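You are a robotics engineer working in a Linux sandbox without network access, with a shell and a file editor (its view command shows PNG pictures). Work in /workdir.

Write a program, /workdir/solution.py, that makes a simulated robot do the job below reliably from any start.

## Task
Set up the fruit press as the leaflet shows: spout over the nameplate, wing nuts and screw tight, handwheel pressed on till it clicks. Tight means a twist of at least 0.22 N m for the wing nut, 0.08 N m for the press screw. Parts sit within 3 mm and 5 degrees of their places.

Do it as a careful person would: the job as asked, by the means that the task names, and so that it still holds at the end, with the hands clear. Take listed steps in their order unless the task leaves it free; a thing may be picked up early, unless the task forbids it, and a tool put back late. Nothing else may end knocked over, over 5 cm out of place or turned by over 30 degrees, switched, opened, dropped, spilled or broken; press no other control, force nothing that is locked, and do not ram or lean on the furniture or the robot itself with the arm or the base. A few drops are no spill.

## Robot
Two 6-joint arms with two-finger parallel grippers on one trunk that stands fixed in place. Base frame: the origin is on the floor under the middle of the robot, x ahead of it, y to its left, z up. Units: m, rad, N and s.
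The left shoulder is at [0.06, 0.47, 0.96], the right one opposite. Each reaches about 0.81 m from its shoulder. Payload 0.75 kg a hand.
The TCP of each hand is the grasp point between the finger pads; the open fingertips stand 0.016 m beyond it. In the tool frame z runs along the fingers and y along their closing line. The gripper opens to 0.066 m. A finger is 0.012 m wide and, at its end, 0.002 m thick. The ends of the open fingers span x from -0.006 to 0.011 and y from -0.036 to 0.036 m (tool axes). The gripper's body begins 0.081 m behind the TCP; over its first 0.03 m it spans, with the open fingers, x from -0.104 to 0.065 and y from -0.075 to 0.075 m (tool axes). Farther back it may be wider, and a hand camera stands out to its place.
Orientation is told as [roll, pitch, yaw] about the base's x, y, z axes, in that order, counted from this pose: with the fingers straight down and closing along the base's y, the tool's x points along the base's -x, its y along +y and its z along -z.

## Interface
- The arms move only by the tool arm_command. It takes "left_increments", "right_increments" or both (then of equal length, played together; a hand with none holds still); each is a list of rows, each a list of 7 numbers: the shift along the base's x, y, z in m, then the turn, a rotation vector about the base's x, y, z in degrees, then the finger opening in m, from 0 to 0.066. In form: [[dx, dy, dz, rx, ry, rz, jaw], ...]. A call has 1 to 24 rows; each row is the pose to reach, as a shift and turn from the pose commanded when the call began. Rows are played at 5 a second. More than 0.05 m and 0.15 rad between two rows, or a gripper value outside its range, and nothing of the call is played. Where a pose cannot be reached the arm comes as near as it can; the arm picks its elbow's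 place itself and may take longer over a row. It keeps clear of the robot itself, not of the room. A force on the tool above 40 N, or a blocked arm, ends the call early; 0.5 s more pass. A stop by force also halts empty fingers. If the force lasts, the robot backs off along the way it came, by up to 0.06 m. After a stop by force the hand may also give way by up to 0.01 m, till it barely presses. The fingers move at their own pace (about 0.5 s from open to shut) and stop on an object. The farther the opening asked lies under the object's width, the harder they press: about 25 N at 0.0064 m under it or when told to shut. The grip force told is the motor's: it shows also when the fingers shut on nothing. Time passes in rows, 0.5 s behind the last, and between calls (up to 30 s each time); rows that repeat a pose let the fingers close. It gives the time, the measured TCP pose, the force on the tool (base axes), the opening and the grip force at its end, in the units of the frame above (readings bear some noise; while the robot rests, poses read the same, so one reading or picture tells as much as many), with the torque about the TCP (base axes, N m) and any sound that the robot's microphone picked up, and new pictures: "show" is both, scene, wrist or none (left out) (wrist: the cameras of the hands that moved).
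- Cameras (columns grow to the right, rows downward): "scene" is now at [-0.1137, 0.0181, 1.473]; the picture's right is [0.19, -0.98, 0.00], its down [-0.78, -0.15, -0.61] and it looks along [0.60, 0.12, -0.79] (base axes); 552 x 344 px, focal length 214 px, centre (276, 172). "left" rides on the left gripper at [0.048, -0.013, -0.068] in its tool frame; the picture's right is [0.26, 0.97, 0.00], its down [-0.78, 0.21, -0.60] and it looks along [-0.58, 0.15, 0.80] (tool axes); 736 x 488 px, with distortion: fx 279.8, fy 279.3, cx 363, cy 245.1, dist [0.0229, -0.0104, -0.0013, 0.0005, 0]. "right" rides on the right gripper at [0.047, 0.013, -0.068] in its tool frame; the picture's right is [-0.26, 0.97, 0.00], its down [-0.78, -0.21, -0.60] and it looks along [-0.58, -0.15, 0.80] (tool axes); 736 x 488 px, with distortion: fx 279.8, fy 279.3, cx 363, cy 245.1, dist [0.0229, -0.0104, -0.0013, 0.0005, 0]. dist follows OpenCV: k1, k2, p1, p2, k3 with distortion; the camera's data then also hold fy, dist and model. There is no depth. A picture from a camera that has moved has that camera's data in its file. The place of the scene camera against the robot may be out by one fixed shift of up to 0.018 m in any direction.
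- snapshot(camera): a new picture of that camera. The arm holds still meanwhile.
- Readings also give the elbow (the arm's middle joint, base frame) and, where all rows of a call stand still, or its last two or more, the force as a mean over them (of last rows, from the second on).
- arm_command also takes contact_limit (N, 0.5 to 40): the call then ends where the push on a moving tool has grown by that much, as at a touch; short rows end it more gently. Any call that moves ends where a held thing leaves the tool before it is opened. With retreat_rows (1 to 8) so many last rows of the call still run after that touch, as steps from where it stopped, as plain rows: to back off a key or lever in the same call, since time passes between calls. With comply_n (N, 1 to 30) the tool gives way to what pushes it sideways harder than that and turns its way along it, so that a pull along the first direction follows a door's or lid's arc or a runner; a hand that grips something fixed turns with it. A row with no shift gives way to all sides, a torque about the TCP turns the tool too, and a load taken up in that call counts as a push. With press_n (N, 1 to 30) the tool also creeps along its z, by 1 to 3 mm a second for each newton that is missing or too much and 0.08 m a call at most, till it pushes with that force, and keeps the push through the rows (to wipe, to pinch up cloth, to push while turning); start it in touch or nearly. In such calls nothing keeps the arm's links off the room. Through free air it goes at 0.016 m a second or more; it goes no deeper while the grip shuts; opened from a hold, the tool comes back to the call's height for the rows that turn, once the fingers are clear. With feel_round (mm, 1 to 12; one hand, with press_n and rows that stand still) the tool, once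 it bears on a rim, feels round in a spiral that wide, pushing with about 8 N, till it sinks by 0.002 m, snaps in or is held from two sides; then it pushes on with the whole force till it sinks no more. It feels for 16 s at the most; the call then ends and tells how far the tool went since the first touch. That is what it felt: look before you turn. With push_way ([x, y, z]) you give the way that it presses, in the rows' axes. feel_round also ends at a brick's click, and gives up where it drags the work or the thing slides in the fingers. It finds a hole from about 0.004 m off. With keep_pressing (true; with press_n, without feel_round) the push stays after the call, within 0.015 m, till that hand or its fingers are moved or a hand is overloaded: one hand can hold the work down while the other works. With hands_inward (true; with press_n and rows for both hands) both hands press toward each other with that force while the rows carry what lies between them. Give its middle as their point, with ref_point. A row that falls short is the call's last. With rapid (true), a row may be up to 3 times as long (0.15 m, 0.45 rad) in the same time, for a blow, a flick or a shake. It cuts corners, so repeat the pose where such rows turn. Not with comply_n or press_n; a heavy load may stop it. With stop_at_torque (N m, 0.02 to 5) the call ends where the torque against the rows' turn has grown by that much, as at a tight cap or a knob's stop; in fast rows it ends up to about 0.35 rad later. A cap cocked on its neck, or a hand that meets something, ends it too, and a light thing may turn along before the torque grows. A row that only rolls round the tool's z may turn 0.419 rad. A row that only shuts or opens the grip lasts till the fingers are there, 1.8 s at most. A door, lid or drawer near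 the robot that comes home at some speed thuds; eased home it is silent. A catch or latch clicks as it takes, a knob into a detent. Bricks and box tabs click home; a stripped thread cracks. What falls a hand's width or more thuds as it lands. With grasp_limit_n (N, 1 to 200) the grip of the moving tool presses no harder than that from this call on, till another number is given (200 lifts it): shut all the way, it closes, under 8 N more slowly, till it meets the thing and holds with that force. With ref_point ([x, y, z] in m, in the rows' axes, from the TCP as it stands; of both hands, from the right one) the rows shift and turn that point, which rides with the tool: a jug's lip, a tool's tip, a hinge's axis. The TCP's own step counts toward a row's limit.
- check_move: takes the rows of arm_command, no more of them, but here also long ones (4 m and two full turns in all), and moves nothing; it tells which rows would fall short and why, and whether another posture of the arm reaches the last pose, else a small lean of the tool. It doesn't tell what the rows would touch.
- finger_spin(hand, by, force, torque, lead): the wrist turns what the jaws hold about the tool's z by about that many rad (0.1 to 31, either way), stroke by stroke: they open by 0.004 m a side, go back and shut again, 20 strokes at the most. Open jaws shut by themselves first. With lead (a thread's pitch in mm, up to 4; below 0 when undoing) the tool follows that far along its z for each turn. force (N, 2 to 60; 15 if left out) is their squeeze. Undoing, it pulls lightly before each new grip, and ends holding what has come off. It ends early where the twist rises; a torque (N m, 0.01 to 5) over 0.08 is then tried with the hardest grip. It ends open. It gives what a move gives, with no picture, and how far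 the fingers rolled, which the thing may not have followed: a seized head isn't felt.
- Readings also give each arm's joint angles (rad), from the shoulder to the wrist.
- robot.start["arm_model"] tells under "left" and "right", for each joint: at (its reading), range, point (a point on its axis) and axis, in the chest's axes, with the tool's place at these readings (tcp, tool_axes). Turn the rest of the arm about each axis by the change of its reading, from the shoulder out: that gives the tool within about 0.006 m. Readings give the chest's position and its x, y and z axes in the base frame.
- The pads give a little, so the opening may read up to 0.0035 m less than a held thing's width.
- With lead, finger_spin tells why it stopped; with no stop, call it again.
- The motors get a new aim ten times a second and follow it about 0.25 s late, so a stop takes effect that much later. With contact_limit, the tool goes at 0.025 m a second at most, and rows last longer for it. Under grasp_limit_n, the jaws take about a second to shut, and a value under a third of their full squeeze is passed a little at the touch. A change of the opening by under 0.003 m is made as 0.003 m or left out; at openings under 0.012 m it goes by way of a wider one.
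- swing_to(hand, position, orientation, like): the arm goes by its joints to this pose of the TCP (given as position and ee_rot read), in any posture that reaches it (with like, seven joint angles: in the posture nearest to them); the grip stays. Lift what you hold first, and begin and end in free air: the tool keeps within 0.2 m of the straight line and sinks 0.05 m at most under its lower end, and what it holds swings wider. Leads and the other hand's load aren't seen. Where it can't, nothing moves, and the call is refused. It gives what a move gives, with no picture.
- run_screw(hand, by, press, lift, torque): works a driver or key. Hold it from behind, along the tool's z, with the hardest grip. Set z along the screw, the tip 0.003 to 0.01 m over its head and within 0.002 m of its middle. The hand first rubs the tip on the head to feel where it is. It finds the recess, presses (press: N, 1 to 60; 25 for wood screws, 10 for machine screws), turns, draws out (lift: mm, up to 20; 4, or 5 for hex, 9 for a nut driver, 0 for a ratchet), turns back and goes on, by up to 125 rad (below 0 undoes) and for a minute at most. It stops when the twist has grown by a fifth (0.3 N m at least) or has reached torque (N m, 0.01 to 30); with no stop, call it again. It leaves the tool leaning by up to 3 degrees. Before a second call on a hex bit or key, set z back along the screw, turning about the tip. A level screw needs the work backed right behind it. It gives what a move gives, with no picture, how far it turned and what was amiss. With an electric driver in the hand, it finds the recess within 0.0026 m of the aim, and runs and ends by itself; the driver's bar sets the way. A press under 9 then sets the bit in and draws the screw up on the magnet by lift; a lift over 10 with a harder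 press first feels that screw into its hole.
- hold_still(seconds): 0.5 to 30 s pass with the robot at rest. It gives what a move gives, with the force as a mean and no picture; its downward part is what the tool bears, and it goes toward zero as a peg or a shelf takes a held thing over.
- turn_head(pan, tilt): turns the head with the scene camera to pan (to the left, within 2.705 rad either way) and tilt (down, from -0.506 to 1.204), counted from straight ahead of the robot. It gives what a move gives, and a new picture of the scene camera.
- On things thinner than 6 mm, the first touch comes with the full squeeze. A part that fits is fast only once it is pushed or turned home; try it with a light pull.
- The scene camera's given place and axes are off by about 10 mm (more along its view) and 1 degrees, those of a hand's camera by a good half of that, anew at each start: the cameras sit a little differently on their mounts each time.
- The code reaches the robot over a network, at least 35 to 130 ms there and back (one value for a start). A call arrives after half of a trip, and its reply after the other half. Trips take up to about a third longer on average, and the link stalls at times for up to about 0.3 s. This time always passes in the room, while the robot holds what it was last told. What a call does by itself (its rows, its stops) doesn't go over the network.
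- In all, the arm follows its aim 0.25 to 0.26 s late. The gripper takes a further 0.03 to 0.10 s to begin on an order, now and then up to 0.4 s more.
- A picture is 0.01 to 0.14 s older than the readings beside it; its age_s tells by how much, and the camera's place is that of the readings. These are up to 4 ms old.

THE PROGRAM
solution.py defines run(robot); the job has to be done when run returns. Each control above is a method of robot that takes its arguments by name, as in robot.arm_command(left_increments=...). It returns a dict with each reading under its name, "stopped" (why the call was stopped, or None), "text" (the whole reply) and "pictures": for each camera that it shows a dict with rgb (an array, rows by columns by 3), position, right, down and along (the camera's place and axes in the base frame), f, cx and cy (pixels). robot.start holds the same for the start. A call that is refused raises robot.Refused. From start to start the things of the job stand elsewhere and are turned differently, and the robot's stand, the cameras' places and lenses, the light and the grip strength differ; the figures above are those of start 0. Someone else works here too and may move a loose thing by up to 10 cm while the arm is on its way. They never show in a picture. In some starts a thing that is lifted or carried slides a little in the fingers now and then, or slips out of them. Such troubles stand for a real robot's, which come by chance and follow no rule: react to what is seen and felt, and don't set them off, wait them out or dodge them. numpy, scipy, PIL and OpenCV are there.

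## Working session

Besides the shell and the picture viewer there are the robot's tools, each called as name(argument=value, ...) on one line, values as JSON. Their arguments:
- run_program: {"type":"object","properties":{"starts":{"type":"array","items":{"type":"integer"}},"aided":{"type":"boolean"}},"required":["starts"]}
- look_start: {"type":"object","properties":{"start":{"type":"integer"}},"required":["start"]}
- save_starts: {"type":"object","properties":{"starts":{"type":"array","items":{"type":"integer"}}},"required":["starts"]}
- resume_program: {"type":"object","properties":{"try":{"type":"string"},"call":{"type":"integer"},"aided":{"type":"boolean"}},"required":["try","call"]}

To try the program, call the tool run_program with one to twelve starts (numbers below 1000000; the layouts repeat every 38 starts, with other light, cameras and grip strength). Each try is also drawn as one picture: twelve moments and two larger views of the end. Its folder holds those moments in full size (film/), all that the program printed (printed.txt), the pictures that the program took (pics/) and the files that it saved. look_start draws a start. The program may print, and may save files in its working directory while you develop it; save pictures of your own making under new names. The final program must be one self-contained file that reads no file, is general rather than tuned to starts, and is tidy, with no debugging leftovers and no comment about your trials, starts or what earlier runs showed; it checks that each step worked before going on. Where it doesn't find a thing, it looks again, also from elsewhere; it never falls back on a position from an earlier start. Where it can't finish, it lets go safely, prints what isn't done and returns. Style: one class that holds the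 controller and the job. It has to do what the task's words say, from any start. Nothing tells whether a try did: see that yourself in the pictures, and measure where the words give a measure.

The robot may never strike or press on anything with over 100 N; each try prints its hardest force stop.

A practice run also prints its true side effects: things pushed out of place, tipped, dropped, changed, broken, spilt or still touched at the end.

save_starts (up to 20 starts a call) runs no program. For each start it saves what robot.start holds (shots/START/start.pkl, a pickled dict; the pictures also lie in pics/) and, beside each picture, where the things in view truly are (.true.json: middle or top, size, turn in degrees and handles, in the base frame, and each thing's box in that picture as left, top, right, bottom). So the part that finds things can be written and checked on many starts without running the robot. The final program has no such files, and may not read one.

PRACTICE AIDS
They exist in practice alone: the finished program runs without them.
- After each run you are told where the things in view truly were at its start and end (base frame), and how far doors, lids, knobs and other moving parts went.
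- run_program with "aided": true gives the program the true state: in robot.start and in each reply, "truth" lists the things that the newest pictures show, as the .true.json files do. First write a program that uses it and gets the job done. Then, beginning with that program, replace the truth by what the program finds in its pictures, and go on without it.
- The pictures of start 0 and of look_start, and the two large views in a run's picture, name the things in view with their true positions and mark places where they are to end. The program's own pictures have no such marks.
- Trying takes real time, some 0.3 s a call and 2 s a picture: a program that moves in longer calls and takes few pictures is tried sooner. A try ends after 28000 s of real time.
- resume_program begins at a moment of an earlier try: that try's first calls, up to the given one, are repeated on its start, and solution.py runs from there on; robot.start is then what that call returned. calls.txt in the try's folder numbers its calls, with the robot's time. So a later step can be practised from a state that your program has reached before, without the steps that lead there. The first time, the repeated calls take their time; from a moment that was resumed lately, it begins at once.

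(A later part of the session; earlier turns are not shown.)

```bash
cd /workdir; cat src/a_geom.py src/b_grip.py src/b_parts.py src/c_cam.py src/d_const.py
```

```text
"""Sets up the fruit press with two soft arms and their hand cameras.

Every part has a small geometric model.  Fitting a model to the edges in a picture gives the part's pose; a
Kalman filter turns those fits into the places of the parts and into a calibration of both arms.
"""
import functools
import heapq
import itertools
from types import SimpleNamespace as Record

import cv2
import numpy as np
from scipy.spatial import ConvexHull, cKDTree
from scipy.spatial.transform import Rotation

PI = np.pi
MM = 0.001
TABLE = 0.74
OPEN = 0.066
EYE = np.eye(4)
UP = np.array([0.0, 0.0, 1.0])


def need(condition, trouble):
    """Breaks off the present attempt unless the condition holds."""
    if not condition:
        raise RuntimeError(trouble)


# ---------------------------------------------------------------- poses


def unit(v):
    return np.asarray(v, float) / (np.linalg.norm(v) + 1e-12)


def wrap(angle, period=2 * PI):
    return (angle + period / 2) % period - period / 2


def rot_x(a):
    c, s = np.cos(a), np.sin(a)
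    return np.array([[1, 0, 0, 0], [0, c, -s, 0], [0, s, c, 0], [0, 0, 0, 1]])


def rot_y(a):
    c, s = np.cos(a), np.sin(a)
    return np.array([[c, 0, s, 0], [0, 1, 0, 0], [-s, 0, c, 0], [0, 0, 0, 1]])


def rot_z(a):
    c, s = np.cos(a), np.sin(a)
    return np.array([[c, -s, 0, 0], [s, c, 0, 0], [0, 0, 1, 0], [0, 0, 0, 1]])


def at(x=0.0, y=0.0, z=0.0, yaw=0.0):
    pose = rot_z(yaw)
    pose[:3, 3] = x, y, z
    return pose


def frame(axes, origin):
    pose = np.eye(4)
    pose[:3, :3], pose[:3, 3] = axes, origin
    return pose


def inverse(pose):
    return frame(pose[:3, :3].T, -pose[:3, :3].T @ pose[:3, 3])


def apply(pose, points):
    return np.asarray(points) @ pose[:3, :3].T + pose[:3, 3]


def step(six):
    """The pose of a shift and a rotation vector."""
    return frame(cv2.Rodrigues(np.array(six[3:], float))[0], six[:3])


def turn_of(axes):
    return Rotation.from_matrix(axes).as_rotvec()


def between(a, b):
    """The step, in the axes of a, that leads from a to b."""
    change = inverse(a) @ b
    return np.r_[change[:3, 3], turn_of(change[:3, :3])]


def offset(a, b):
    """The shift and the turn, in base axes, that lead from a to b."""
    return np.r_[b[:3, 3] - a[:3, 3], turn_of(b[:3, :3] @ a[:3, :3].T)]


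def moved(pose, six):
    """The pose after a shift and a turn about its own origin, both in base axes."""
    change = step(six)
    return frame(change[:3, :3] @ pose[:3, :3], pose[:3, 3] + change[:3, 3])


def raised(pose, height):
    return at(z=height) @ pose


def yaw_of(pose):
    return np.arctan2(pose[1, 0] - pose[0, 1], pose[0, 0] + pose[1, 1])


def tilt_of(pose):
    return np.arccos(np.clip(pose[2, 2], -1, 1))


def pointing(position, azimuth, lean=0.0, spin=0.0):
    """A tool pose with the fingers down, leaning toward the azimuth and spun about its own z."""
    return at(*position, azimuth) @ rot_y(PI - lean) @ rot_z(spin)


# ---------------------------------------------------------------- arms

HANDS = ("left", "right")
SHOULDER = {"left": np.array([0.06, 0.47, 0.96]), "right": np.array([0.06, -0.47, 0.96])}
MIRROR = {"left": np.array([-1, 1, 1, -1, 1, -1]), "right": np.ones(6)}
UPPER_ARM, ELBOW_BEND, FOREARM, HAND = np.hypot(0.06, 0.3), np.arctan2(0.06, 0.3), 0.3, 0.1997
LOWEST = np.array([-1.9, -1.7, 0.3, -2.0, 0.25, -2.85])
HIGHEST = np.array([1.9, 1.15, 2.9, 2.0, 2.1, 2.85])


def forward(hand, q):
    wrist = at(*SHOULDER[hand], q[0]) @ rot_y(q[1]) @ at(0.06, 0, 0.3) @ rot_y(q[2]) @ at(z=FOREARM, yaw=q[3])
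    return wrist @ rot_y(q[4]) @ at(z=HAND, yaw=q[5])


def backward(hand, pose):
    """The joint angles for a tool pose; beyond reach, those of the stretched arm."""
    wrist = pose[:3, 3] - HAND * pose[:3, 2] - SHOULDER[hand]
    elbow = np.arccos(np.clip((wrist @ wrist - UPPER_ARM**2 - FOREARM**2) / (2 * UPPER_ARM * FOREARM), -1, 1))
    upper = np.arctan2(np.hypot(*wrist[:2]), wrist[2])
    upper -= np.arctan2(FOREARM * np.sin(elbow), UPPER_ARM + FOREARM * np.cos(elbow))
    waist = np.arctan2(wrist[1], wrist[0])
    rest = (rot_z(waist) @ rot_y(upper + elbow)).T[:3, :3] @ pose[:3, :3]
    return np.array([waist, upper - ELBOW_BEND, elbow + ELBOW_BEND, np.arctan2(rest[1, 2], rest[0, 2]),
                     np.arccos(np.clip(rest[2, 2], -1, 1)), np.arctan2(rest[2, 1], -rest[2, 0])])


def mounted(hand, six):
    """The move of a whole arm whose shoulder sits off by this step."""
    return at(*SHOULDER[hand]) @ step(six) @ at(*-SHOULDER[hand])


def leeway(q):
    """How far the joints are from their limits, the stretched elbow and the straight wrist (rad)."""
    return min((q - LOWEST).min(), (HIGHEST - q).min(), q[2] - ELBOW_BEND - 0.42)


# ---------------------------------------------------------------- shapes (given in mm)


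def line(a, b, count, pose=EYE):
    a, b = apply(pose, np.array([a, b]) * MM)
    share = (np.arange(count) + 1.0) / (count + 1)
    return [("edge", np.c_[a + share[:, None] * (b - a), np.tile(unit(b - a), (count, 1))])]


def around(count, gap=0.0):
    """Angles all round, but for a gap of this half angle toward -y."""
    return gap - PI / 2 + (np.arange(count) + 0.5) / count * (2 * PI - 2 * gap)


def ring(radius, z, count, pose=EYE, gap=0.0):
    c, s = np.cos(around(count, gap)), np.sin(around(count, gap))
    points = apply(pose, np.c_[radius * c, radius * s, np.full(count, z)] * MM)
    return [("edge", np.c_[points, np.c_[-s, c, 0 * c] @ pose[:3, :3].T])]


def solid(corners, pose=EYE):
    return [("solid", apply(pose, np.array(corners) * MM))]


def box(x, y, z, pose=EYE):
    return solid(list(itertools.product(x, y, z)), pose)


def flank(r0, z0, r1, z1, count, pose=EYE):
    """The outline of a cone or cylinder, which depends on where it is seen from."""
    return [("flank", (r0 * MM, z0 * MM, r1 * MM, z1 * MM, count, pose))]


def lathe(profile, count, pose=EYE):
    """A convex turned body from (radius, z) pairs, with so many outline points on each stretch."""
    angle = np.arange(16) * PI / 8
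    body = solid([(r * np.cos(a), r * np.sin(a), z) for r, z in profile for a in angle], pose)
    return body + [item for a, b in zip(profile, profile[1:]) if count for item in flank(*a, *b, count, pose)]


def bulge(profile, count, gap=0.0):
    """A round edge that runs through the profile's outermost point as the eye sees it; with radii below 0, the innermost."""
    return [("bulge", (np.array(profile) * MM, around(count, gap) + PI * (profile[0][0] < 0)))]


def tube(inner, outer, z0, z1, gap=0.0):
    bounds = np.linspace(gap - PI / 2, 1.5 * PI - gap, 17)
    return [("solid", np.array([(r * np.cos(a), r * np.sin(a), z) for r in (inner / 0.981, outer)
                                for a in pair for z in (z0, z1)]) * MM) for pair in zip(bounds, bounds[1:])]


def outline(corners, counts, pose=EYE):
    """Edges from corner to corner, round a face."""
    pairs = zip(corners, corners[1:] + corners[:1], itertools.cycle(counts))
    return [item for a, b, count in pairs if count for item in line(a, b, count, pose)]


def model(items):
    def of(kind):
        return [value for key, value in items if key == kind]

    faces, cloud = [], []
    for corners in of("solid"):
        hull = ConvexHull(corners)
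        faces.append(hull.equations[np.unique(hull.equations.round(4), axis=0, return_index=True)[1]])
        for a, b in corners[np.unique(np.sort(hull.simplices[:, [0, 1, 1, 2, 2, 0]].reshape(-1, 2)), axis=0)]:
            cloud.append(np.linspace(a, b, int(np.linalg.norm(b - a) / 0.004) + 2))
    cloud = np.vstack(cloud)
    cloud = cloud[np.unique((cloud / 0.004).round(), axis=0, return_index=True)[1]]
    return Record(edges=np.vstack(of("edge") + [np.zeros((0, 6))]), flanks=of("flank"), bulges=of("bulge"),
                  cloud=cloud, corners=np.vstack(of("solid")), faces=np.vstack(faces).astype(np.float32),
                  first=np.cumsum([0] + [len(f) for f in faces[:-1]]))


def distance(shape, points):
    """How far each point is outside the shape, at the least."""
    beyond = points.astype(np.float32) @ shape.faces[:, :3].T + shape.faces[:, 3]
    return np.maximum.reduceat(beyond, shape.first, 1).min(1)


def hidden(shape, points, eye, margin):
    """Which points the shape, grown by the margin, hides from the eye."""
    if not len(points):
        return np.zeros(0, bool)
    normals = shape.faces[:, :3].T
    beyond = points.astype(np.float32) @ normals + shape.faces[:, 3] - np.float32(margin)
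    rate = (eye - points).astype(np.float32) @ normals
    reach = -beyond / np.where(np.abs(rate) < 1e-9, np.float32(1e-9), rate)
    enter = np.maximum.reduceat(np.where(rate < 0, reach, 0), shape.first, 1)
    leave = np.minimum.reduceat(np.where(rate >= 0, reach, 1), shape.first, 1)
    return (np.maximum(enter, 0) < np.minimum(leave, 1)).any(1)


def contour(shape, eye):
    """Points and directions of all edges and outlines, for an eye given in the shape's frame."""
    pieces = [shape.edges]
    for r0, z0, r1, z1, count, pose in shape.flanks:
        seen = (eye - pose[:3, 3]) @ pose[:3, :3]
        cosine = (r0 + (r1 - r0) / (z1 - z0) * (seen[2] - z0)) / max(np.hypot(*seen[:2]), 1e-9)
        share = (np.arange(count)[:, None] + 1.0) / (count + 1) if abs(cosine) < 1 else np.full((count, 1), np.nan)
        for side in (1, -1):
            angle = np.arctan2(seen[1], seen[0]) + side * np.arccos(np.clip(cosine, -1, 1))
            a, b = apply(pose, [(r * np.cos(angle), r * np.sin(angle), z) for r, z in ((r0, z0), (r1, z1))])
            pieces.append(np.c_[a + share * (b - a), np.tile(unit(b - a), (count, 1))])
    for profile, angle in shape.bulges:
        c, s = np.cos(angle), np.sin(angle)
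        out = np.arctan2(profile[:, 0] - (eye[0] * c + eye[1] * s)[:, None], eye[2] - profile[:, 1])
        r, z = profile[out.argmax(1)].T
        pieces.append(np.c_[r * c, r * s, z, -s, c, 0 * c])
    return np.vstack(pieces)


def finger_edges(jaw):
    """The three outline edges of each finger that the hand's camera sees."""
    items = solid(np.eye(4, 3) + 999)
    for side in (-1, 1):
        near, far = (8.8, side * (jaw / 2 + 0.1), 17.35), (-1.15, side * (jaw / 2 - 0.3), 16.55)
        items += line(near, far, 10) + line(near, (18.5, side * (jaw / 2 + 20.2), -30), 30)
        items += line(far, (-17.3, side * (jaw / 2 + 4), -30), 30)
    return model(items)


@functools.lru_cache(None)
def gripper(jaw, whole=True):
    """The fingers at an opening in mm; the whole gripper adds the camera, the body and the wrist."""
    items = []
    for side in (-1, 1):
        wedge = [(9, 0, 17.4), (9, 1, 17.4), (-1.5, -0.3, 16.8), (-1.5, 1, 16.8),
                 (22, 6.5, -60), (24.6, 33, -60), (-27.6, 6.5, -60), (-27.6, 33, -60)]
        knuckle = [(x, y, z) for y in (14, 43) for x, z in ((-12, -32), (17, -32), (24, -42), (24, -62), (-24, -62))]
        for corners in (wedge, knuckle):
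            items += solid([(x, side * (jaw / 2 + y), z) for x, y, z in corners])
    if whole:
        items += box((-30, 30), (-jaw / 2 - 42, jaw / 2 + 42), (-81, -60)) + box((30, 66), (-32, 32), (-100, -60))
        items += box((-104, 65), (-75, 75), (-150, -81)) + box((-35, 35), (-40, 40), (-235, -150))
    return model(items)


def base_shape():
    items = box((-128.7, 128.7), (-78.4, 78.4), (0, 28.4))
    for side in (-1, 1):
        items += flank(3.6, -126, 3.6, 126, 30, at(0, side * 0.0758, 0.026) @ rot_y(PI / 2))
        items += flank(3.6, -76, 3.6, 76, 20, at(side * 0.1261, 0, 0.026) @ rot_x(PI / 2))
        post = at(side * 0.1)
        items += lathe([(16.8, 29.6), (16.8, 34.4), (8.7, 39.6)], 0, post)
        items += ring(16.8, 29.6, 24, post) + ring(16.8, 34.4, 24, post)
        items += lathe([(8.7, 39.6), (8.7, 149.7)], 26, post) + ring(8.7, 149.7, 20, post)
        items += lathe([(3.85, 149.7), (3.85, 184)], 12, post) + ring(3.85, 149.7, 10, post) + ring(3.85, 184, 12, post)
        for y in (-0.0531, 0.0531):
            pin = at(side * 0.0531, y)
            items += lathe([(3.8, 29.6), (3.8, 37.4), (1.5, 41)], 2, pin) + ring(3.8, 29.6, 10, pin)
    return model(items)


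def pan_shape():
    items = tube(65.6, 70, 0, 24, 0.197) + lathe([(66, 0), (66, 3.5)], 0) + flank(69.9, 0, 69.9, 22, 4)
    items += bulge([(70, 22), (70, 24)], 80, 0.2) + bulge([(-65.4, 22), (-65.4, 24)], 80, 0.2) + ring(69.9, 1.4, 30, gap=0.25)
    items += box((-12.7, 12.7), (-99.8, -60), (0, 3.5)) + line((-12.7, -99.8, 3.5), (12.7, -99.8, 3.5), 8)
    for s in (-1, 1):
        items += box((s * 12.7, s * 15.8), (-99.8, -68), (0, 17.6)) + line((s * 12.8, -64.1, 24), (s * 13.7, -68.6, 24), 3)
        items += outline([(s * x, y, 17.6) for x, y in ((12.7, -70), (12.7, -99.8), (15.8, -99.8), (15.8, -70))],
                         (10, 1, 10, 0))
        for y in (-0.0397, 0.0397):
            items += lathe([(3, 3.5), (3, 9.5), (1.15, 12)], 2, at(s * 0.0397, y)) + ring(1.15, 12, 4, at(s * 0.0397, y))
    return model(items)


def basket_shape():
    return model(tube(44, 50.8, 0, 69.2) + flank(50.7, 5, 50.7, 69.2, 10)
                 + ring(43.9, 0, 30) + ring(43.9, 69.2, 71) + ring(50.7, 69.2, 71))


def bag_shape():
    belly = [(37, 2), (39.1, 10), (39.7, 20), (38.7, 31), (33.3, 38.6)]
    return model(lathe(belly, 0) + bulge(belly, 72) + lathe([(6.8, 38.6), (6.8, 51)], 2)
                 + lathe([(6.8, 51), (11.9, 59)], 0) + ring(11.9, 59, 29))


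def plate_shape():
    return model(lathe([(41.9, 0), (41.9, 11.7)], 3) + ring(41.9, 11.7, 70) + lathe([(20.5, 11.7), (20.5, 35.5)], 6)
                 + ring(20.5, 35.5, 40) + lathe([(5, 35.5), (5, 39.5), (3, 45.8)], 2) + ring(3, 45.8, 8))


def block_shape():
    return model(lathe([(24.7, 0), (24.7, 23.6)], 8) + ring(24.7, 23.6, 50)
                 + lathe([(14, 23.6), (14, 26.1)], 0) + ring(14, 26.1, 40))


def beam_shape():
    corners = [(-118.1, -15.9), (118.1, -15.9), (118.1, 15.9), (-118.1, 15.9)]
    items = box((-118.1, 118.1), (-15.9, 15.9), (0, 15.8))
    items += outline([(*c, 15.8) for c in corners], (44, 10)) + outline([(*c, 0) for c in corners], (16, 4))
    items += lathe([(14.25, 15.8), (14.25, 23.6)], 2) + ring(14.25, 23.6, 30) + ring(6.4, 23.6, 20)
    return model(items + ring(4.6, 15.8, 16, at(0.1)) + ring(4.6, 15.8, 16, at(-0.1)))


def nut_shape():
    items = lathe([(9.35, 0), (9.35, 10.6)], 4) + ring(9.35, 10.6, 24) + ring(4.2, 10.6, 16) + ring(9.35, 0, 16)
    wing = [(10.4, 1.5), (20.2, 13.3), (18.9, 17.9), (15.5, 19.7), (6.7, 10.6)]
    for s in (-1, 1):
        items += solid([(s * x, y, z) for x, z in wing for y in (-1.9, 1.9)])
        for y in (-1.9, 1.9):
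            items += outline([(s * x, y, z) for x, z in wing], (5, 2, 2, 4, 0))
        for x, z in wing[1:3]:
            items += line((s * x, -1.9, z), (s * x, 1.9, z), 2)
    return model(items)


def screw_shape():
    hexagon = [(14.4 * np.sin(a), 14.4 * np.cos(a)) for a in np.arange(6) * PI / 3]
    items = lathe([(4.75, 0), (4.75, 18)], 8) + ring(4.4, 0, 10) + lathe([(5.65, 18), (5.65, 38.8)], 8)
< truncated lines 367-390 >
...abs(lean), skewed=bool(skew),
                   **{key: inverse(rest) @ pointing(spot, turn + angle, lean) @ at(-0.001, 0, (past - 17) * MM)
                      for key, angle in (("pose", skew), ("hold", 0.0))})
            for lean in np.radians(np.arange(-48, 67, 6))]


def part(shape, tint, sure, period=0.0, seat=0.0, entry=0.0, grasps=(), proud=0.0, rough=1, rest=EYE):
    """The tint is brightness, redness and yellowness beside the table; a fit of the sure quality leaves no doubt.
    A part looks the same after a turn by its period (0: after any).  Its seat is its height on the press, its entry
    the way down to that, and it may stay so proud when let go.  Its rest is how it lies on a table at the origin."""
    flat = apply(rest, shape.corners)[:, :2]
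    flat = flat[ConvexHull(flat).vertices]
    rim = np.vstack([np.linspace(a, b, int(np.linalg.norm(b - a) / 0.015) + 1, False)
                     for a, b in zip(flat, np.roll(flat, -1, 0))])
    return Record(shape=shape, tint=np.array(tint), sure=sure, period=period, seat=seat * MM, entry=entry * MM,
                  grasps=grasps, proud=proud * MM, rough=rough, rest=rest, area=ConvexHull(flat).volume,
                  radius=np.linalg.norm(flat, axis=1).max(), height=apply(rest, shape.corners)[:, 2].max(),
                  footprint=apply(inverse(rest), np.c_[rim, np.zeros(len(rim))]))


LYING = at(z=0.0108) @ rot_y(np.radians(79)) @ at(z=-0.032)
NUT_GRASPS = grasp(6, 4.5, (36, 30)) + grasp(13, 8, (58, 52), turn=PI / 2, drawback=1.0)
NUT_GRASPS += [way for skew in (-0.45, 0.45) for way in grasp(6, 4.5, (46, 36), skew=skew, drawback=1.2)]
SCREW_GRASPS = [way for turn in (0, PI) for skew in (0, -0.6, 0.6)
                for way in grasp(45.8, 6, (46 + 25 * abs(skew), 40), 0, turn, skew, 2 * abs(skew), LYING)]
PAN_GRASPS = [way for turn in np.radians(np.arange(-150, 151, 15)) if abs(wrap(turn - PI / 4, PI / 2)) > 0.1
              for side, way_round in ((67.4, 0), (-67.4, PI)) for way in grasp(16, 8, (20, 14), side, turn + way_round)[::2]]
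BEAM_GRASPS = grasp(9, 6, (50, 42)) + grasp(9, 6, (40, 40), drawback=0.3)
BEAM_GRASPS += [way for turn in np.radians([45, 70, 90, 110, 135]) for way in grasp(19, 2.5, (42, 38), 0, turn, drawback=0.9)[8:]]
BASKET_GRASPS = grasp(58, 12, (26, 18), 47.5) + grasp(58, 12, (26, 18), -47.5)
PARTS = {
    "base": part(base_shape(), (0.1, 0.08, 0.06), 1.48, PI),
    "pan": part(pan_shape(), (0.3, 0, 0), 1.38, 2 * PI, 29.6, 13, PAN_GRASPS),
    "basket": part(basket_shape(), (-0.1, 0.05, 0.07), 1.22, 0, 33.1, 11, BASKET_GRASPS),
    "plate": part(plate_shape(), (0.2, 0.06, 0.09), 1.4, 0, 76.5, 30, grasp(25, 7, (58, 50))),
    "block": part(block_shape(), (-0.35, 0.14, 0.05), 1.6, 0, 112, 12, grasp(14, 8, (66, 60))),
    "beam": part(beam_shape(), (-0.3, 0.26, 0.03), 1.65, PI, 149.7, 37, BEAM_GRASPS),
    "holder": part(holder_shape(), (0.2, 0.04, 0.07), 1.6, PI / 2),
    "bag": part(bag_shape(), (0.4, 0.01, 0.05), 1.52, 0, 33.1, 70, grasp(51, 6, (42, 30)), 7, rough=3),
    "wheel": part(wheel_shape(), (-0.4, 0.26, 0.03), 1.6, 0, 194.3, 14, grasp(8, 6, (66, 66)), 2.5),
    "nut1": part(nut_shape(), (-0.45, 0.07, 0.13), 1.38, PI, 165.5, 21, NUT_GRASPS, 7.7),
    "nut2": part(nut_shape(), (-0.45, 0.07, 0.13), 1.38, PI, 165.5, 21, NUT_GRASPS, 7.7),
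    "screw": part(screw_shape(), (-0.15, 0, 0), 1.0, 2 * PI, 141.6, 35, SCREW_GRASPS, 9.4, rest=LYING),
}
# ---------------------------------------------------------------- pictures


def camera_pose(picture):
    u, _, v = np.linalg.svd(np.array([picture["right"], picture["down"], picture["along"]]).T)
    return frame(u @ v, picture["position"])


def prepare(picture, gain=1.0):
    """A picture as brightness and two colour contrasts, with its lens."""
    rgb = np.asarray(picture["rgb"], np.float32)
    r, g, b = cv2.split(rgb * gain)
    tones = cv2.GaussianBlur(cv2.merge([(r + g + b) / 3, (r - g) * 1.2, ((r + g) / 2 - b) * 1.2]), (0, 0), 0.6)
    smooth = cv2.GaussianBlur(tones, (0, 0), 1.0)
    gx, gy = cv2.Sobel(smooth, -1, 1, 0) / 8, cv2.Sobel(smooth, -1, 0, 1) / 8
    xx, xy, yy = (gx * gx).sum(2), (gx * gy).sum(2), (gy * gy).sum(2)
    return Record(rgb=rgb, tones=tones, anchored=False, grain=np.dstack([xx - yy, 2 * xy]) / (xx + yy + 16)[..., None],
                  slope=np.sqrt(xx + yy), focal=np.array([picture["f"], picture["fy"]]),
                  centre=np.array([picture["cx"], picture["cy"]]), lens=np.array(picture["dist"], float))


def suited(view, name):
    """The picture as it suits a part: the bright steel of the screw has only faint edges."""
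    return view.keen if name == "screw" else view


def project(view, points):
    depth = np.maximum(points[..., 2], 1e-4)
    x, y, k = points[..., 0] / depth, points[..., 1] / depth, view.lens
    r = np.minimum(x * x + y * y, 3.0)
    gain = 1 + r * (k[0] + r * (k[1] + r * k[4]))
    return np.stack([x * gain + 2 * k[2] * x * y + k[3] * (r + 2 * x * x),
                     y * gain + k[2] * (r + 2 * y * y) + 2 * k[3] * x * y], -1) * view.focal + view.centre


def rays(view, pixels):
    matrix = np.array([[view.focal[0], 0, view.centre[0]], [0, view.focal[1], view.centre[1]], [0, 0, 1]])
    flat = cv2.undistortPoints(np.array(pixels, float).reshape(-1, 1, 2), matrix, view.lens).reshape(-1, 2)
    return np.c_[flat, np.ones(len(flat))]


def sample(image, pixels, border=cv2.BORDER_REPLICATE):
    return cv2.remap(image, pixels.astype(np.float32), None, cv2.INTER_LINEAR, borderMode=border)


def in_sight(view, points):
    """Which points, given in the camera's frame, lie within the picture."""
    pixels = project(view, points)
    return (points[..., 2] > 0.01) & ((pixels > 3) & (pixels < np.array(view.rgb.shape[1::-1]) - 4)).all(-1)


def visible_edges(view, shape, pose, others=()):
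    """Indices, points, pixels and normals of the edges that show; poses are in the camera's frame."""
    eye = inverse(pose)[:3, 3]
    edges = contour(shape, eye)
    index = np.flatnonzero(np.isfinite(edges[:, 0]))
    index = index[in_sight(view, apply(pose, edges[index, :3]))]
    index = index[~hidden(shape, edges[index, :3], eye, -0.0002)]
    for other, other_pose in others:
        back = inverse(other_pose)
        index = index[~hidden(other, apply(back @ pose, edges[index, :3]), back[:3, 3], 0.0007)]
    points = edges[index, :3]
    pixels = project(view, apply(pose, points))
    along = project(view, apply(pose, points + edges[index, 3:] * 1e-4)) - pixels
    along /= np.linalg.norm(along, axis=1, keepdims=True) + 1e-12
    return index, points, pixels, along[:, ::-1] * [-1, 1]


def nearest_edges(view, pixels, normals, reach):
    """For each pixel, how far along its normal the likeliest edge lies, and how much to trust it."""
    steps = np.arange(-reach - 1, reach + 1.01, 0.5)
    spots = pixels[:, None] + steps[:, None] * normals[:, None]
    profile = sum(sample(view.tones, spots + k * normals[:, None, ::-1] * [1, -1]) for k in (-1, 0, 1)) / 3
    slope = np.linalg.norm(profile[:, 2:] - profile[:, :-2], axis=2)
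    middle, steps = slope[:, 1:-1], steps[2:-2]
    peak = (middle >= slope[:, :-2]) & (middle > slope[:, 2:])
    best = (peak * np.minimum(middle, 20 + 0.2 * middle) * np.exp(-((steps / reach) ** 2))).argmax(1)
    row = np.arange(len(best))
    a, b, c = slope[row, best], slope[row, best + 1], slope[row, best + 2]
    found = peak[row, best]
    return steps[best] + found * 0.25 * (a - c) / np.minimum(a - 2 * b + c, -1e-6), found * np.clip((b - 2) / 6, 0, 1)


def edge_rates(view, pose, points, normals):
    """How each edge point moves along its normal as the shape steps in its own frame."""
    seen = apply(pose, points)
    pixels = project(view, seen)
    rate = np.stack([((project(view, seen + 1e-5 * axis) - pixels) * normals).sum(1) for axis in pose[:3, :3].T], 1)
    return pixels, np.c_[rate, np.cross(points, rate)] / 1e-5


def agreement(view, pixels, normals):
    """How well the picture's grain runs along an outline, for each of its placings."""
    nx, ny = normals.T
    return (sample(view.grain, pixels, cv2.BORDER_CONSTANT) * np.c_[nx * nx - ny * ny, 2 * nx * ny]).sum(2).mean(1)


def fit_edges(view, shape, pose, prior, information, others=(), reaches=(6, 4, 3, 2, 2)):
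    """Draws the shape onto the picture's edges; gives its pose, how well it matches and how sure that is."""
    for reach in reaches:
        index, points, pixels, normals = visible_edges(view, shape, pose, others)
        if len(points) < 12:
            return Record(pose=pose, score=0.0, count=0, share=0.0, likeness=0.0)
        gap, trust = nearest_edges(view, pixels, normals, reach)
        targets = pixels + gap[:, None] * normals
        for width in (0.5, 0.3, 0.22, 0.22):
            pixels, rates = edge_rates(view, pose, points, normals)
            miss = ((targets - pixels) * normals).sum(1)
            weight = trust / (1 + (miss / (width * reach)) ** 2) ** 2
            total = (rates.T * weight) @ rates + information
            pose = pose @ step(np.linalg.solve(total, (rates.T * weight) @ miss - information @ between(prior, pose)))
    slack = 0.4 * reach * np.maximum(1, 0.15 / apply(pose, points)[:, 2])
    eye = inverse(pose)[:3, 3]
    edges = contour(shape, eye)[:, :3]
    whole = np.sum(~hidden(shape, edges[np.isfinite(edges[:, 0])], eye, -0.0002))
    return Record(pose=pose, information=total, score=np.mean(trust * (np.abs(miss) < slack)), count=len(points),
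                  share=len(points) / whole, likeness=agreement(view, pixels[None], normals)[0])


def best_steps(view, shape, pose, spread, others=()):
    """Lets swarms of small steps within the spread find where the shape's edges meet the picture's; the best first."""
    _, points, pixels, normals = (part[::2] for part in visible_edges(view, shape, pose, others))
    if len(points) < 12:
        return []
    scale, (nx, ny) = np.linalg.cholesky(spread), normals.T[..., None]
    rates = edge_rates(view, pose, points, normals)[1] @ scale
    offsets = np.arange(-64, 65)
    spots = pixels[:, None] + offsets[:, None] * normals[:, None]
    slope, grain = sample(view.slope, spots, cv2.BORDER_CONSTANT), sample(view.grain, spots)
    edges = (slope == cv2.dilate(slope, np.ones((1, 3)))) * np.clip(slope / 3, 0, 1)
    edges *= np.maximum(grain[..., 0] * (nx * nx - ny * ny) + grain[..., 1] * 2 * nx * ny, 0)
    chance = np.random.default_rng(0)
    swarms = chance.normal(0, 1.3, (8, 10, 6))
    for stride in np.geomspace(0.8, 0.06, 12):
        swarms = swarms.repeat(8, 1) + chance.normal(0, stride, (8, 80, 6))
        blur = np.maximum(0.5 * stride * np.linalg.norm(rates, axis=1), 1.0)[:, None]
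        near = np.max([np.roll(edges, k, 1) * np.exp(-0.5 * (k / blur) ** 2) for k in range(-12, 13)], 0)
        merit = near[np.arange(len(near)), np.clip(swarms @ rates.T + 64.5, 0, 128).astype(int)].mean(2)
        merit -= 0.002 * (swarms**2).sum(2)
        swarms = np.take_along_axis(swarms, np.argsort(-merit)[:, :10, None], 1)
    return [pose @ step(scale @ swarms[k, 0]) for k in np.argsort(-merit.max(1))[:2]]


def best_shift(view, shape, pose, radius, others=()):
    """Slides the shape's outline over the picture; gives the pose at which it matches best, and how well."""
    _, _, pixels, normals = visible_edges(view, shape, pose, others)
    if len(pixels) < 12:
        return pose, 0.0
    thin = max(1, len(pixels) // 150)
    shifts = np.mgrid[-radius:radius + 1:2, -radius:radius + 1:2].reshape(2, -1).T
    match = agreement(view, pixels[::thin] + shifts[:, None], normals[::thin])
    a, b = rays(view, [pixels.mean(0), pixels.mean(0) + shifts[match.argmax()]])
    return step(np.r_[0, 0, 0, np.cross(unit(a), unit(b))]) @ pose, float(match.max())


def fit_part(view, name, prior, spread, others, thorough=True):
    """Fits a part within the spread about a pose; a thorough fit tries more starts where the first leaves doubt."""
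    def fit_from(start, reaches):
        fit = fit_edges(view, shape, start, prior, information, others, np.maximum(reaches, 2 * PARTS[name].rough))
        fit.surprise = np.sqrt(between(prior, fit.pose) @ information @ between(prior, fit.pose))
        return fit

    view, shape, information = suited(view, name), PARTS[name].shape, np.linalg.inv(spread)
    blur = 280 * np.sqrt(np.linalg.eigvalsh(spread[:3, :3])[-1]) / np.linalg.norm(prior[:3, 3])
    start = best_shift(view, shape, prior, int(min(3 * blur, 70)), others)[0] if blur > 1.5 else prior
    best = fit_from(start, (10, 8, 6, 4, 3, 2, 2) if blur > 8 else (5, 4, 3, 2, 2))
    for again in (False, True):
        if thorough and (0.45 < best.score < 0.72 if again else best.score < 0.9):
            starts = best_steps(view, shape, best.pose if again else prior, spread, others)
            best = max([best] + [fit_from(start, (4, 3, 2, 2)) for start in starts], key=lambda fit: fit.score - 0.015 * fit.surprise)
    return best


# ---------------------------------------------------------------- the job

ORDER = ("pan", "basket", "bag", "plate", "block", "beam", "nut1", "nut2", "screw", "wheel")
# What a part is centred on: the mate, the height on it, and how far that counts against the base's middle.
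MATES = {"bag": ("basket", 0.03, 0.5), "plate": ("basket", 0.06, 0.7), "block": ("plate", 0.04, 1.0),
         "screw": ("beam", 0.0236, 1.0), "wheel": ("screw", 0.058, 1.0)}
NUT_THREAD = Record(pitch=0.00125, torque=0.4, creep=0.35, flats=PI, turn=0.0, height=0.002, floor=0.02)
THREADS = {"nut1": NUT_THREAD, "nut2": NUT_THREAD,
           "screw": Record(pitch=0.0015, torque=0.22, creep=0.15, flats=PI / 3, turn=PI / 6, height=0.041, floor=0.0266)}
STUDS = (-0.1, 0.1)
# Each part in all the ways it may stand on the base, as a cloud of points.
BUILT = {name: np.vstack([apply(at(stud, 0, PARTS[name].seat, yaw), PARTS[name].shape.cloud)
                          for stud in (STUDS if name.startswith("nut") else [0])
                          for yaw in {"pan": (0, PI), "nut1": (0, PI / 2)}.get(name, [0])]) for name in ORDER}
PARKED = {hand: pointing((0.3, SHOULDER[hand][1], 1.08), 0.0, 0.2) for hand in HANDS}
OVERVIEW = ((0.34, 0.11, 0.1), (0.43, 0.13, 0.2), (0.25, 0.13, 0.0), (0.26, 0.4, 0.0), (0.34, 0.42, 0.1), (0.42, 0.4, 0.2))
PLATFORM = (0.19, 0.838)
UPRIGHT_REACH = 0.548
EMPTY = 0.0015
CELL = 0.005
SEARCH_STEP = 0.003
SEARCH_GRID = np.mgrid[0.17:0.8:SEARCH_STEP, -0.75:0.75:SEARCH_STEP]
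# An arm's unknowns: its joints' offsets, the camera's seat, the shoulder's mount, and a remainder that passes.
JOINTS, SEAT, MOUNT, REMAINDER = (slice(first, first + 6) for first in range(0, 24, 6))
ARM_DOUBT = np.r_[[28] * 6, 3, 3, 7, 5, 5, 5, 4.5, 2.5, 2, 4, 7, 2, 1, 1, 1, 3, 3, 3] * 0.001
HOLD_DOUBT = np.array([0.0015, 0.0012, 0.0015, 0.04, 0.06, 0.04])
FINE = np.array([0.0007, 0.0007, 0.003, 0.015, 0.015, 0.008])
FAIR = np.array([0.0015, 0.0015, 0.004, 0.025, 0.025, 0.025])
LOOSE = np.array([0.0018, 0.0018, 0.002, 0.035, 0.035, 0.1])
```

```bash
cd /workdir; cat src/b_grip.py | head -30; sed -n 85,112p src/b_parts.py; cat src/e_ctl.py
```

```text
def finger_edges(jaw):
    """The three outline edges of each finger that the hand's camera sees."""
    items = solid(np.eye(4, 3) + 999)
    for side in (-1, 1):
        near, far = (8.8, side * (jaw / 2 + 0.1), 17.35), (-1.15, side * (jaw / 2 - 0.3), 16.55)
        items += line(near, far, 10) + line(near, (18.5, side * (jaw / 2 + 20.2), -30), 30)
        items += line(far, (-17.3, side * (jaw / 2 + 4), -30), 30)
    return model(items)


@functools.lru_cache(None)
def gripper(jaw, whole=True):
    """The fingers at an opening in mm; the whole gripper adds the camera, the body and the wrist."""
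    items = []
    for side in (-1, 1):
        wedge = [(9, 0, 17.4), (9, 1, 17.4), (-1.5, -0.3, 16.8), (-1.5, 1, 16.8),
                 (22, 6.5, -60), (24.6, 33, -60), (-27.6, 6.5, -60), (-27.6, 33, -60)]
        knuckle = [(x, y, z) for y in (14, 43) for x, z in ((-12, -32), (17, -32), (24, -42), (24, -62), (-24, -62))]
        for corners in (wedge, knuckle):
            items += solid([(x, side * (jaw / 2 + y), z) for x, y, z in corners])
    if whole:
        items += box((-30, 30), (-jaw / 2 - 42, jaw / 2 + 42), (-81, -60)) + box((30, 66), (-32, 32), (-100, -60))
        items += box((-104, 65), (-75, 75), (-150, -81)) + box((-35, 35), (-40, 40), (-235, -150))
    return model(items)



def holder_shape():
    corners = [(-24.9, -24.9), (24.9, -24.9), (24.9, 24.9), (-24.9, 24.9)]
    items = box((-25, 25), (-25, 25), (0, 50)) + outline([(*c, 50) for c in corners], (14,)) + ring(7.4, 50, 20)
    return model(items + [item for c in corners for item in line((*c, 0), (*c, 50), 10)])


def grasp(height, past, openings, side=0.0, turn=0.0, skew=0.0, drawback=0.0, rest=EYE):
    """A way to hold a part, at all leans of the tool.  The spot held lies at this height and so far to the side, and
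    the tips go past it; there is an opening to take and one to let go.  With a skew the part turns into line as the
    fingers shut.  A drawback keeps the grasp for want of a better one."""
    spot = apply(rest @ rot_z(turn), np.array([0, side, height]) * MM)
    return [Record(opening=openings[0] * MM, release=openings[1] * MM, drawback=drawback, lean=abs(lean), skewed=bool(skew),
                   **{key: inverse(rest) @ pointing(spot, turn + angle, lean) @ at(-0.001, 0, (past - 17) * MM)
                      for key, angle in (("pose", skew), ("hold", 0.0))})
            for lean in np.radians(np.arange(-48, 67, 6))]


def part(shape, tint, sure, period=0.0, seat=0.0, entry=0.0, grasps=(), proud=0.0, rough=1, rest=EYE):
    """The tint is brightness, redness and yellowness beside the table; a fit of the sure quality leaves no doubt.
    A part looks the same after a turn by its period (0: after any).  Its seat is its height on the press, its entry
    the way down to that, and it may stay so proud when let go.  Its rest is how it lies on a table at the origin."""
    flat = apply(rest, shape.corners)[:, :2]
    flat = flat[ConvexHull(flat).vertices]
    rim = np.vstack([np.linspace(a, b, int(np.linalg.norm(b - a) / 0.015) + 1, False)
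                     for a, b in zip(flat, np.roll(flat, -1, 0))])
    return Record(shape=shape, tint=np.array(tint), sure=sure, period=period, seat=seat * MM, entry=entry * MM,
                  grasps=grasps, proud=proud * MM, rough=rough, rest=rest, area=ConvexHull(flat).volume,
class FruitPress:
    """The controller of both arms, and the job."""

    def __init__(self, robot):
        self.robot = robot
        self.reading = robot.start
        self.aim = {hand: self.measured(hand) for hand in HANDS}
        self.jaw = dict.fromkeys(HANDS, OPEN)
        self.lens = {hand: inverse(self.measured(hand)) @ camera_pose(robot.start["pictures"][hand]) for hand in HANDS}
        self.held = dict.fromkeys(HANDS)
        self.seat_known = dict.fromkeys(HANDS, False)
        self.where, self.lost, self.hints, self.studs = {}, {}, [], {}
        self.fitted, self.table, self.votes, self.clicked = [], None, 0.0, False
        self.slots = {name: slice(48 + 6 * i, 54 + 6 * i) for i, name in enumerate(PARTS)}
        self.slots.update(left=slice(0, 24), right=slice(24, 48))
        self.error = {hand: np.zeros(24) for hand in HANDS}
        self.spread = np.diag(np.r_[ARM_DOUBT, ARM_DOUBT, np.ones(6 * len(PARTS))] ** 2)
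        self.last_seen_from = {hand: self.measured(hand) for hand in HANDS}

    # ------------------------------------------------------------ readings and calibration

    def call(self, name, **arguments):
        reply = getattr(self.robot, name)(**arguments)
        if "left_position" in reply:
            self.reading = reply
        self.clicked |= any(sound in str(reply.get("heard")) for sound in ("snap", "click"))
        return reply

    def measured(self, hand):
        axes = Rotation.from_euler("xyz", self.reading[hand + "_ee_rot"]).as_matrix()
        return frame(axes, self.reading[hand + "_position"]) @ rot_y(PI)

    def joints(self, hand):
        return np.delete(self.reading[hand + "_joint angles"], 2) * MIRROR[hand]

    def width(self, hand):
        return self.reading[hand + "_gripper_width"]

    def force(self, hand):
        return np.array(self.reading[hand + "_force"])

    def tool(self, hand, error=None):
        """Where the tool truly is."""
        error = self.error[hand] if error is None else error
        q = self.joints(hand)
        read = self.measured(hand) @ inverse(forward(hand, q))
        return mounted(hand, error[MOUNT]) @ read @ forward(hand, q + error[JOINTS]) @ step(error[REMAINDER])

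    def seat(self, hand, error=None):
        """The camera in the tool's frame."""
        return self.lens[hand] @ step((self.error[hand] if error is None else error)[SEAT])

    def angles_for(self, hand, pose):
        """The joint readings at which the tool truly has this pose."""
        error = self.error[hand]
        return backward(hand, mounted(hand, -error[MOUNT]) @ pose @ step(-error[REMAINDER])) - error[JOINTS]

    def note(self, name, pose, doubt, within=EYE):
        """Takes a part to be at this pose, with a doubt along and about the axes within which it has that pose."""
        slot, axes = self.slots[name], np.kron(np.eye(2), within[:3, :3])
        self.where[name] = pose
        self.spread[slot, :] = self.spread[:, slot] = 0
        self.spread[slot, slot] = axes.T @ np.diag(np.square(doubt)) @ axes

    def drift(self, hand):
        """Lets the remainder of the arm's error fade with the way gone since the last picture."""
        way = between(self.last_seen_from[hand], self.measured(hand))
        keep = 0.97 * np.exp(-np.linalg.norm(way[:3]) / 0.15 - np.linalg.norm(way[3:]) / 0.6)
        fade = np.r_[np.ones(18), np.full(6, keep)]
        slot = self.slots[hand]
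        self.error[hand] = self.error[hand] * fade
        self.spread[slot, :] *= fade[:, None]
        self.spread[:, slot] *= fade
        self.spread[slot, slot] += np.diag(np.r_[np.full(6, 4e-4), np.zeros(12), ARM_DOUBT[REMAINDER]] ** 2 * (1 - keep**2))
        self.last_seen_from[hand] = self.measured(hand)

    def on_press(self, name):
        return name in self.where and self.where[name][2, 3] > TABLE + 0.025

    def loosen(self, shift, name="base"):
        """Allows for a part having slid so far; the press slides as a whole."""
        whole = name in ["base"] + self.fitted
        centre, rates = at(*self.where["base" if whole else name][:3, 3]), np.zeros((len(self.spread), 3))
        slides = [centre @ slide @ inverse(centre) for slide in (at(1e-5), at(y=1e-5), at(yaw=(7e-5 if whole else 2e-4)))]
        for other in ["base"] + list(filter(self.on_press, PARTS)) if whole else [name]:
            rates[self.slots[other]] = np.transpose([between(self.where[other], slide @ self.where[other]) for slide in slides])
        self.spread += rates @ rates.T * (shift / 1e-5) ** 2

    def expect(self, hand, name):
        """A part's pose in the camera (the fingers' for None), and how that depends on the unknowns."""
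        def pose_for(error):
            back = inverse(self.seat(hand, error))
            return back if name is None else back @ inverse(self.tool(hand, error)) @ self.where[name]

        pose = pose_for(self.error[hand])
        rates = np.zeros((6, len(self.spread)))
        rates[:, self.slots[hand]] = np.array([between(pose, pose_for(self.error[hand] + 1e-5 * e))
                                               for e in np.eye(24)]).T / 1e-5
        if name is not None:
            rates[:, self.slots[name]] = np.eye(6)
        return Record(pose=pose, rates=rates, spread=rates @ self.spread @ rates.T)

    def learn(self, expected, fit):
        """Shares out among the unknowns what a fit has shown."""
        gain = self.spread @ expected.rates.T @ np.linalg.inv(expected.spread)
        change = gain @ between(expected.pose, fit.pose)
        self.spread -= gain @ (expected.spread - np.linalg.inv(fit.information)) @ gain.T
        self.spread = (self.spread + self.spread.T) / 2
        for hand in HANDS:
            self.error[hand] = self.error[hand] + change[self.slots[hand]]
        for name in self.where:
            self.where[name] = self.where[name] @ step(change[self.slots[name]])

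    def find_fingers(self, hand, view):
        """Calibrates the camera's seat on the outline of the open fingers."""
        shape, expected = finger_edges(self.width(hand) / MM), self.expect(hand, None)
        _, points, _, normals = visible_edges(view, shape, expected.pose)
        shifts = np.mgrid[-12:13, -12:13, -12:13].reshape(3, -1).T * 1.3 * MM
        match = agreement(view, project(view, apply(expected.pose, points[::3] + shifts[:, None])), normals[::3])
        start = expected.pose @ at(*shifts[match.argmax()])
        fit = fit_edges(view, shape, start, expected.pose, np.linalg.inv(expected.spread))
        if fit.score > 0.85:
            self.learn(expected, fit)
        return fit.score > 0.85

    # ------------------------------------------------------------ looking

    def picture(self, hand):
        """A picture from the hand's camera; where it is dark, the sum of several."""
        total = 0.0
        for _ in range(16):
            picture = self.call("snapshot", camera=hand)["pictures"][hand]
            total = total + np.asarray(picture["rgb"], np.float32)
            if total.mean() > 40 * (1 + (np.mean(picture["rgb"]) < 20)):
                break
        self.drift(hand)
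        view = prepare({**picture, "rgb": total})
        view.keen = prepare({**picture, "rgb": total}, 2.0)
        if not self.seat_known[hand] and self.width(hand) > OPEN - 0.003:
            self.seat_known[hand] = self.find_fingers(hand, view)
        return view

    def screens(self, hand, but):
        """All that may hide a part from this hand's camera, in the camera's frame."""
        back = inverse(self.seat(hand))
        world = back @ inverse(self.tool(hand))
        things = [(PARTS[name].shape, world @ pose) for name, pose in self.where.items() if name != but]
        if self.held[hand] and self.held[hand].name != but:
            things.append((PARTS[self.held[hand].name].shape, back @ self.held[hand].pose))
        return [(gripper(round(self.width(hand) / MM), False), back)] + things

    def match(self, hand, view, name, thorough=True):
        """Fits a part near where it is thought to be."""
        expected = self.expect(hand, name)
        fit = fit_part(view, name, expected.pose, expected.spread, self.screens(hand, name), thorough)
        fit.expected = expected
        return fit

    def sight(self, hand, view, name, least=0.55):
        """Takes over what a fit of the part shows, if it is good; the less of it shows, the better it has to be.
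        Where the part does not show as expected, tries whether it has slid or the arm is farther off."""
        fit, before = self.match(hand, view, name), self.spread.copy()
        if fit.count > 50 and (fit.score < 0.72 or fit.surprise > 4.5):
            self.loosen(0.004, name)
            if not view.anchored:
                self.spread[self.slots[hand], self.slots[hand]][REMAINDER, REMAINDER] += np.diag(2 * ARM_DOUBT[REMAINDER]) ** 2
            wider = self.match(hand, view, name)
            if wider.score > max(0.65, fit.score + (0.1 if fit.surprise < 4.5 else -0.03)):
                fit = wider
            else:
                self.spread = before
        fit.good = fit.score >= (least if fit.count >= 25 else 0.8) and fit.surprise < 6
        if fit.good:
            self.learn(fit.expected, fit)
            view.anchored |= fit.count > 100
        return fit

    def sight_among(self, hand, view, name, poses, doubt):
        """Takes a part to be near the one of these poses that fits best, the likeliest being the first."""
        scores = []
        for pose in poses:
            self.note(name, pose, doubt)
            fit = self.match(hand, view, name, len(poses) < 8)
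            scores.append(fit.score * (fit.count >= 25 and fit.surprise < 4))
            if scores[-1] > 0.85:
                break
        self.note(name, poses[int(np.argmax(scores))], doubt)
        return self.sight(hand, view, name).good

    # ------------------------------------------------------------ moving

    def play(self, hand, poses, **options):
        """Plays tool poses, given as readings; tells whether all of them were played."""
        for first in range(0, len(poses), 24):
            steps = [offset(self.aim[hand], pose) for pose in poses[first:first + 24]]
            rows = [[*map(float, s[:3]), *map(float, np.degrees(s[3:])), float(self.jaw[hand])] for s in steps]
            reply = self.call("arm_command", **{hand + "_increments": rows}, **options)
            if reply["stopped"] or "out of reach" in reply["text"]:
                self.lose_aim(hand)
                return False
            self.aim[hand] = moved(self.aim[hand], steps[-1])
        return True

    def lose_aim(self, hand):
        """After the robot has changed the command by itself, takes the one that holds the arm where it is."""
        self.aim[hand] = self.resting(hand, backward(hand, self.measured(hand)))

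    def resting(self, hand, q):
        """The command under which the joints rest at these angles, urged neither way."""
        return forward(hand, q + (self.lag(hand, q, 1) + self.lag(hand, q, -1)) / 2)

    def lag(self, hand, q, change):
        """How far the command has to lead joints that stick and sag, as they move this way."""
        span = np.hypot(*(forward(hand, q)[:3, 3] - SHOULDER[hand])[:2])
        return np.radians(np.where(change > 0, [0.1, -0.8 * span, -0.1, 0.1, 0.15, 0.1],
                                   [-0.1, -3.6 * span, -0.75, -0.1, -0.2, -0.1]))

    def correct(self, hand, goal, share):
        """Books a share of what the joints fell short by to the command, so that the next move makes up for it."""
        short = goal - backward(hand, self.measured(hand))
        self.aim[hand] = forward(hand, backward(hand, self.aim[hand]) - share * np.clip(short, -0.04, 0.04))

    def sweep(self, hand, postures):
        """Moves joint by joint through these postures."""
        postures = [backward(hand, self.aim[hand])] + postures
        goal, change = postures[-1], postures[-1] - postures[-2]
        postures[-1] = goal + self.lag(hand, goal, change)
        poses = [self.aim[hand]]
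        for a, b in zip(postures, postures[1:]):
            for share in np.linspace(0, 1, int(np.abs(b - a).max() / 0.01) + 2):
                pose = forward(hand, a + (b - a) * share)
                way = offset(poses[-1], pose)
                if np.linalg.norm(way[:3]) > 0.03 or np.linalg.norm(way[3:]) > 0.11 or share == 1:
                    poses.append(pose)
        need(self.play(hand, poses[1:] + poses[-1:] * 2), "the arm was stopped on its way")
        self.correct(hand, goal, 0.5 * (np.abs(change) > 0.05))

    def push(self, hand, way, pace=0.015, **options):
        """Shifts and turns the command along a straight line."""
        count = int(max(np.linalg.norm(way[:3]) / pace, np.linalg.norm(way[3:]) / 0.1)) + 1
        poses = [moved(self.aim[hand], way * min(k / count, 1)) for k in range(1, count + 2)]
        return self.play(hand, poses, **options)

    def nudge(self, hand, way, care=FINE, learn=0.4, pace=0.015):
        """Shifts and turns the tool itself.  A way that is short beside the care spares the stickiest joints."""
        now = self.measured(hand)
        q = backward(hand, now)
        rates = np.array([offset(now, forward(hand, q + 1e-5 * e)) for e in np.eye(6)]).T / 1e-5 / care[:, None]
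        ease = np.radians([1, 0.25, 0.7, 1, 1, 1]) * max(1, np.abs(way / care).max() / 2, abs(way[2] / care[2]) * 2) ** 2
        weight = rates.T @ rates
        change = np.linalg.solve(weight + np.diag(ease**-2), weight @ (backward(hand, moved(now, way)) - q))
        moving = np.abs(change) > np.radians([0.03, 0.15, 0.08, 0.08, 0.06, 0.1])
        command = np.where(moving, q + change + self.lag(hand, q + change, change), backward(hand, self.aim[hand]))
        need(self.push(hand, offset(self.aim[hand], forward(hand, command)), pace), "the hand was stopped")
        self.correct(hand, q + change, learn * moving)

    def settle(self, hand, goal, care=FINE, tries=6):
        """Corrects the command till the tool rests at the goal, within the care."""
        for left in range(tries, -1, -1):
            miss = offset(self.tool(hand), goal)
            there = np.hypot(*miss[:2]) < care[0] and (np.abs(miss) < care).all()
            if there or not left:
                return there
            need(np.linalg.norm(miss[:3]) < 0.12, "the hand is far from its place")
            self.nudge(hand, miss, care)

    def roll(self, hand, angle, pace, **options):
        """Rolls the wrist alone by this angle, from where it is."""
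        rest, count = self.resting(hand, backward(hand, self.measured(hand))), int(abs(angle) / pace) + 1
        return self.play(hand, [rest @ rot_z(angle * min(k / count, 1)) for k in range(count + 2)], **options)

    def swing(self, hand, pose):
        """A move by the robot's own planner, after which the command is known exactly."""
        angles = Rotation.from_matrix((pose @ rot_y(PI))[:3, :3]).as_euler("xyz")
        self.call("swing_to", hand=hand, position=list(map(float, pose[:3, 3])), orientation=list(map(float, angles)))
        self.aim[hand] = pose

    def set_jaw(self, hand, opening, **options):
        self.jaw[hand] = opening
        return self.play(hand, [self.aim[hand]] * 2, **options)

    # ------------------------------------------------------------ keeping clear

    def obstacles(self, *but):
        clouds = [apply(pose, PARTS[name].shape.cloud) for name, pose in self.where.items() if name not in but]
        return np.vstack(clouds + [np.full((1, 3), 9.0)])

    def clearance(self, pose, jaw, points, load=None):
        """How far the gripper at this pose, with a load, keeps from these points and from the table."""
        bodies = [(gripper(round(jaw / MM)), pose)] + ([(PARTS[load.name].shape, pose @ load.pose)] if load else [])
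        least = 0.05
        for shape, place in bodies:
            local = apply(inverse(place), points)
            local = local[((local > shape.corners.min(0) - least) & (local < shape.corners.max(0) + least)).all(1)]
            least = min(least, distance(shape, local).min()) if len(local) else least
        return least

    def headroom(self, pose, jaw, platform=True, load=None):
        """How far the gripper and its load are above the table, and clear of the robot's own platform."""
        corners = apply(pose, gripper(round(jaw / MM)).corners)
        if load:
            corners = np.vstack([corners, apply(pose @ load.pose, PARTS[load.name].shape.corners)])
        beside = np.maximum(corners[:, 0] - PLATFORM[0], corners[:, 2] - PLATFORM[1]).min() if platform else np.inf
        return min(corners[:, 2].min() - TABLE, beside)

    def route(self, hand, start, end, margin):
        """Postures that lead from start to end past all known things, the shortest such way first."""
        points, load, jaw = self.obstacles(), self.held[hand], self.jaw[hand]

        def room(q):
            pose = mounted(hand, self.error[hand][MOUNT]) @ forward(hand, q + self.error[hand][JOINTS])
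            return min(self.clearance(pose, jaw, points, load), self.headroom(pose, jaw, load=load))

        ends = [(forward(hand, q)[:3, 3], min(room(q), margin) - 0.003) for q in (start, end)]

        @functools.lru_cache(None)
        def clear(i, j):
            a, b = stops[i], stops[j]
            for share in np.linspace(0, 1, int(np.abs(b - a).max() / 0.03) + 2)[1:]:
                q = a + (b - a) * share
                spot = forward(hand, q)[:3, 3]
                if room(q) < min([margin] + [least + 0.15 * np.linalg.norm(spot - place) for place, least in ends]):
                    return False
            return True

        stops = [start, end]
        for q in (start, end):
            stops += [backward(hand, raised(forward(hand, q), height)) for height in (0.04, 0.09, 0.15)]
            stops += [q + np.array([0, -lift, 0, 0, 0.3 * lift, 0]) for lift in (0.1, 0.2, 0.35)]
            stops += [q + np.array([0, -1.4 * fold, fold, 0, 0.4 * fold, 0]) for fold in (0.3, 0.6, 0.9)]
        stops = stops[:2] + [q for q in stops[2:] if leeway(q) > -0.05]
        poses = [forward(hand, q) for q in stops]
        queue, done = [(0.0, [0])], set()
        while queue:
            length, path = heapq.heappop(queue)
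            if path[-1] in done or (len(path) > 1 and not clear(*path[-2:])):
                continue
            if path[-1] == 1:
                return [stops[i] for i in path[1:]]
            done.add(path[-1])
            for j in set(range(len(stops))) - done:
                way = offset(poses[path[-1]], poses[j])
                heapq.heappush(queue, (length + np.linalg.norm(way * [1, 1, 1, 0.1, 0.1, 0.1]) + 0.01, path + [j]))
        return None

    def travel(self, hand, goal):
        """Goes to a true pose on a way that keeps clear of all known things."""
        start, end = backward(hand, self.aim[hand]), self.angles_for(hand, goal)
        need(leeway(end) > -0.15, "a pose is out of reach")
        route = next(filter(None, (self.route(hand, start, end, margin) for margin in (0.03, 0.012, 0.005))), None)
        need(route, "no free way")
        self.sweep(hand, route)

    def viewpoint(self, hand, target, reach, azimuth, lean, spin=0.0):
        """The tool pose that shows the target from this far, just beyond the fingertips."""
        pose = pointing((0, 0, 0), azimuth, lean, spin)
        lens = self.lens[hand][:3, 3]
        return at(*(target - apply(pose, lens + reach * unit([-0.2, -8 * lens[1], 1])))) @ pose

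    def bearing(self, hand, point):
        return np.arctan2(*(point - SHOULDER[hand])[1::-1])

    def park(self, hand):
        if np.linalg.norm(offset(self.measured(hand), PARKED[hand])[:3]) > 0.08:
            self.travel(hand, PARKED[hand])

    def stand_by(self, working):
        """Gets the other hand out of the way."""
        self.park(HANDS[working == HANDS[0]])
```

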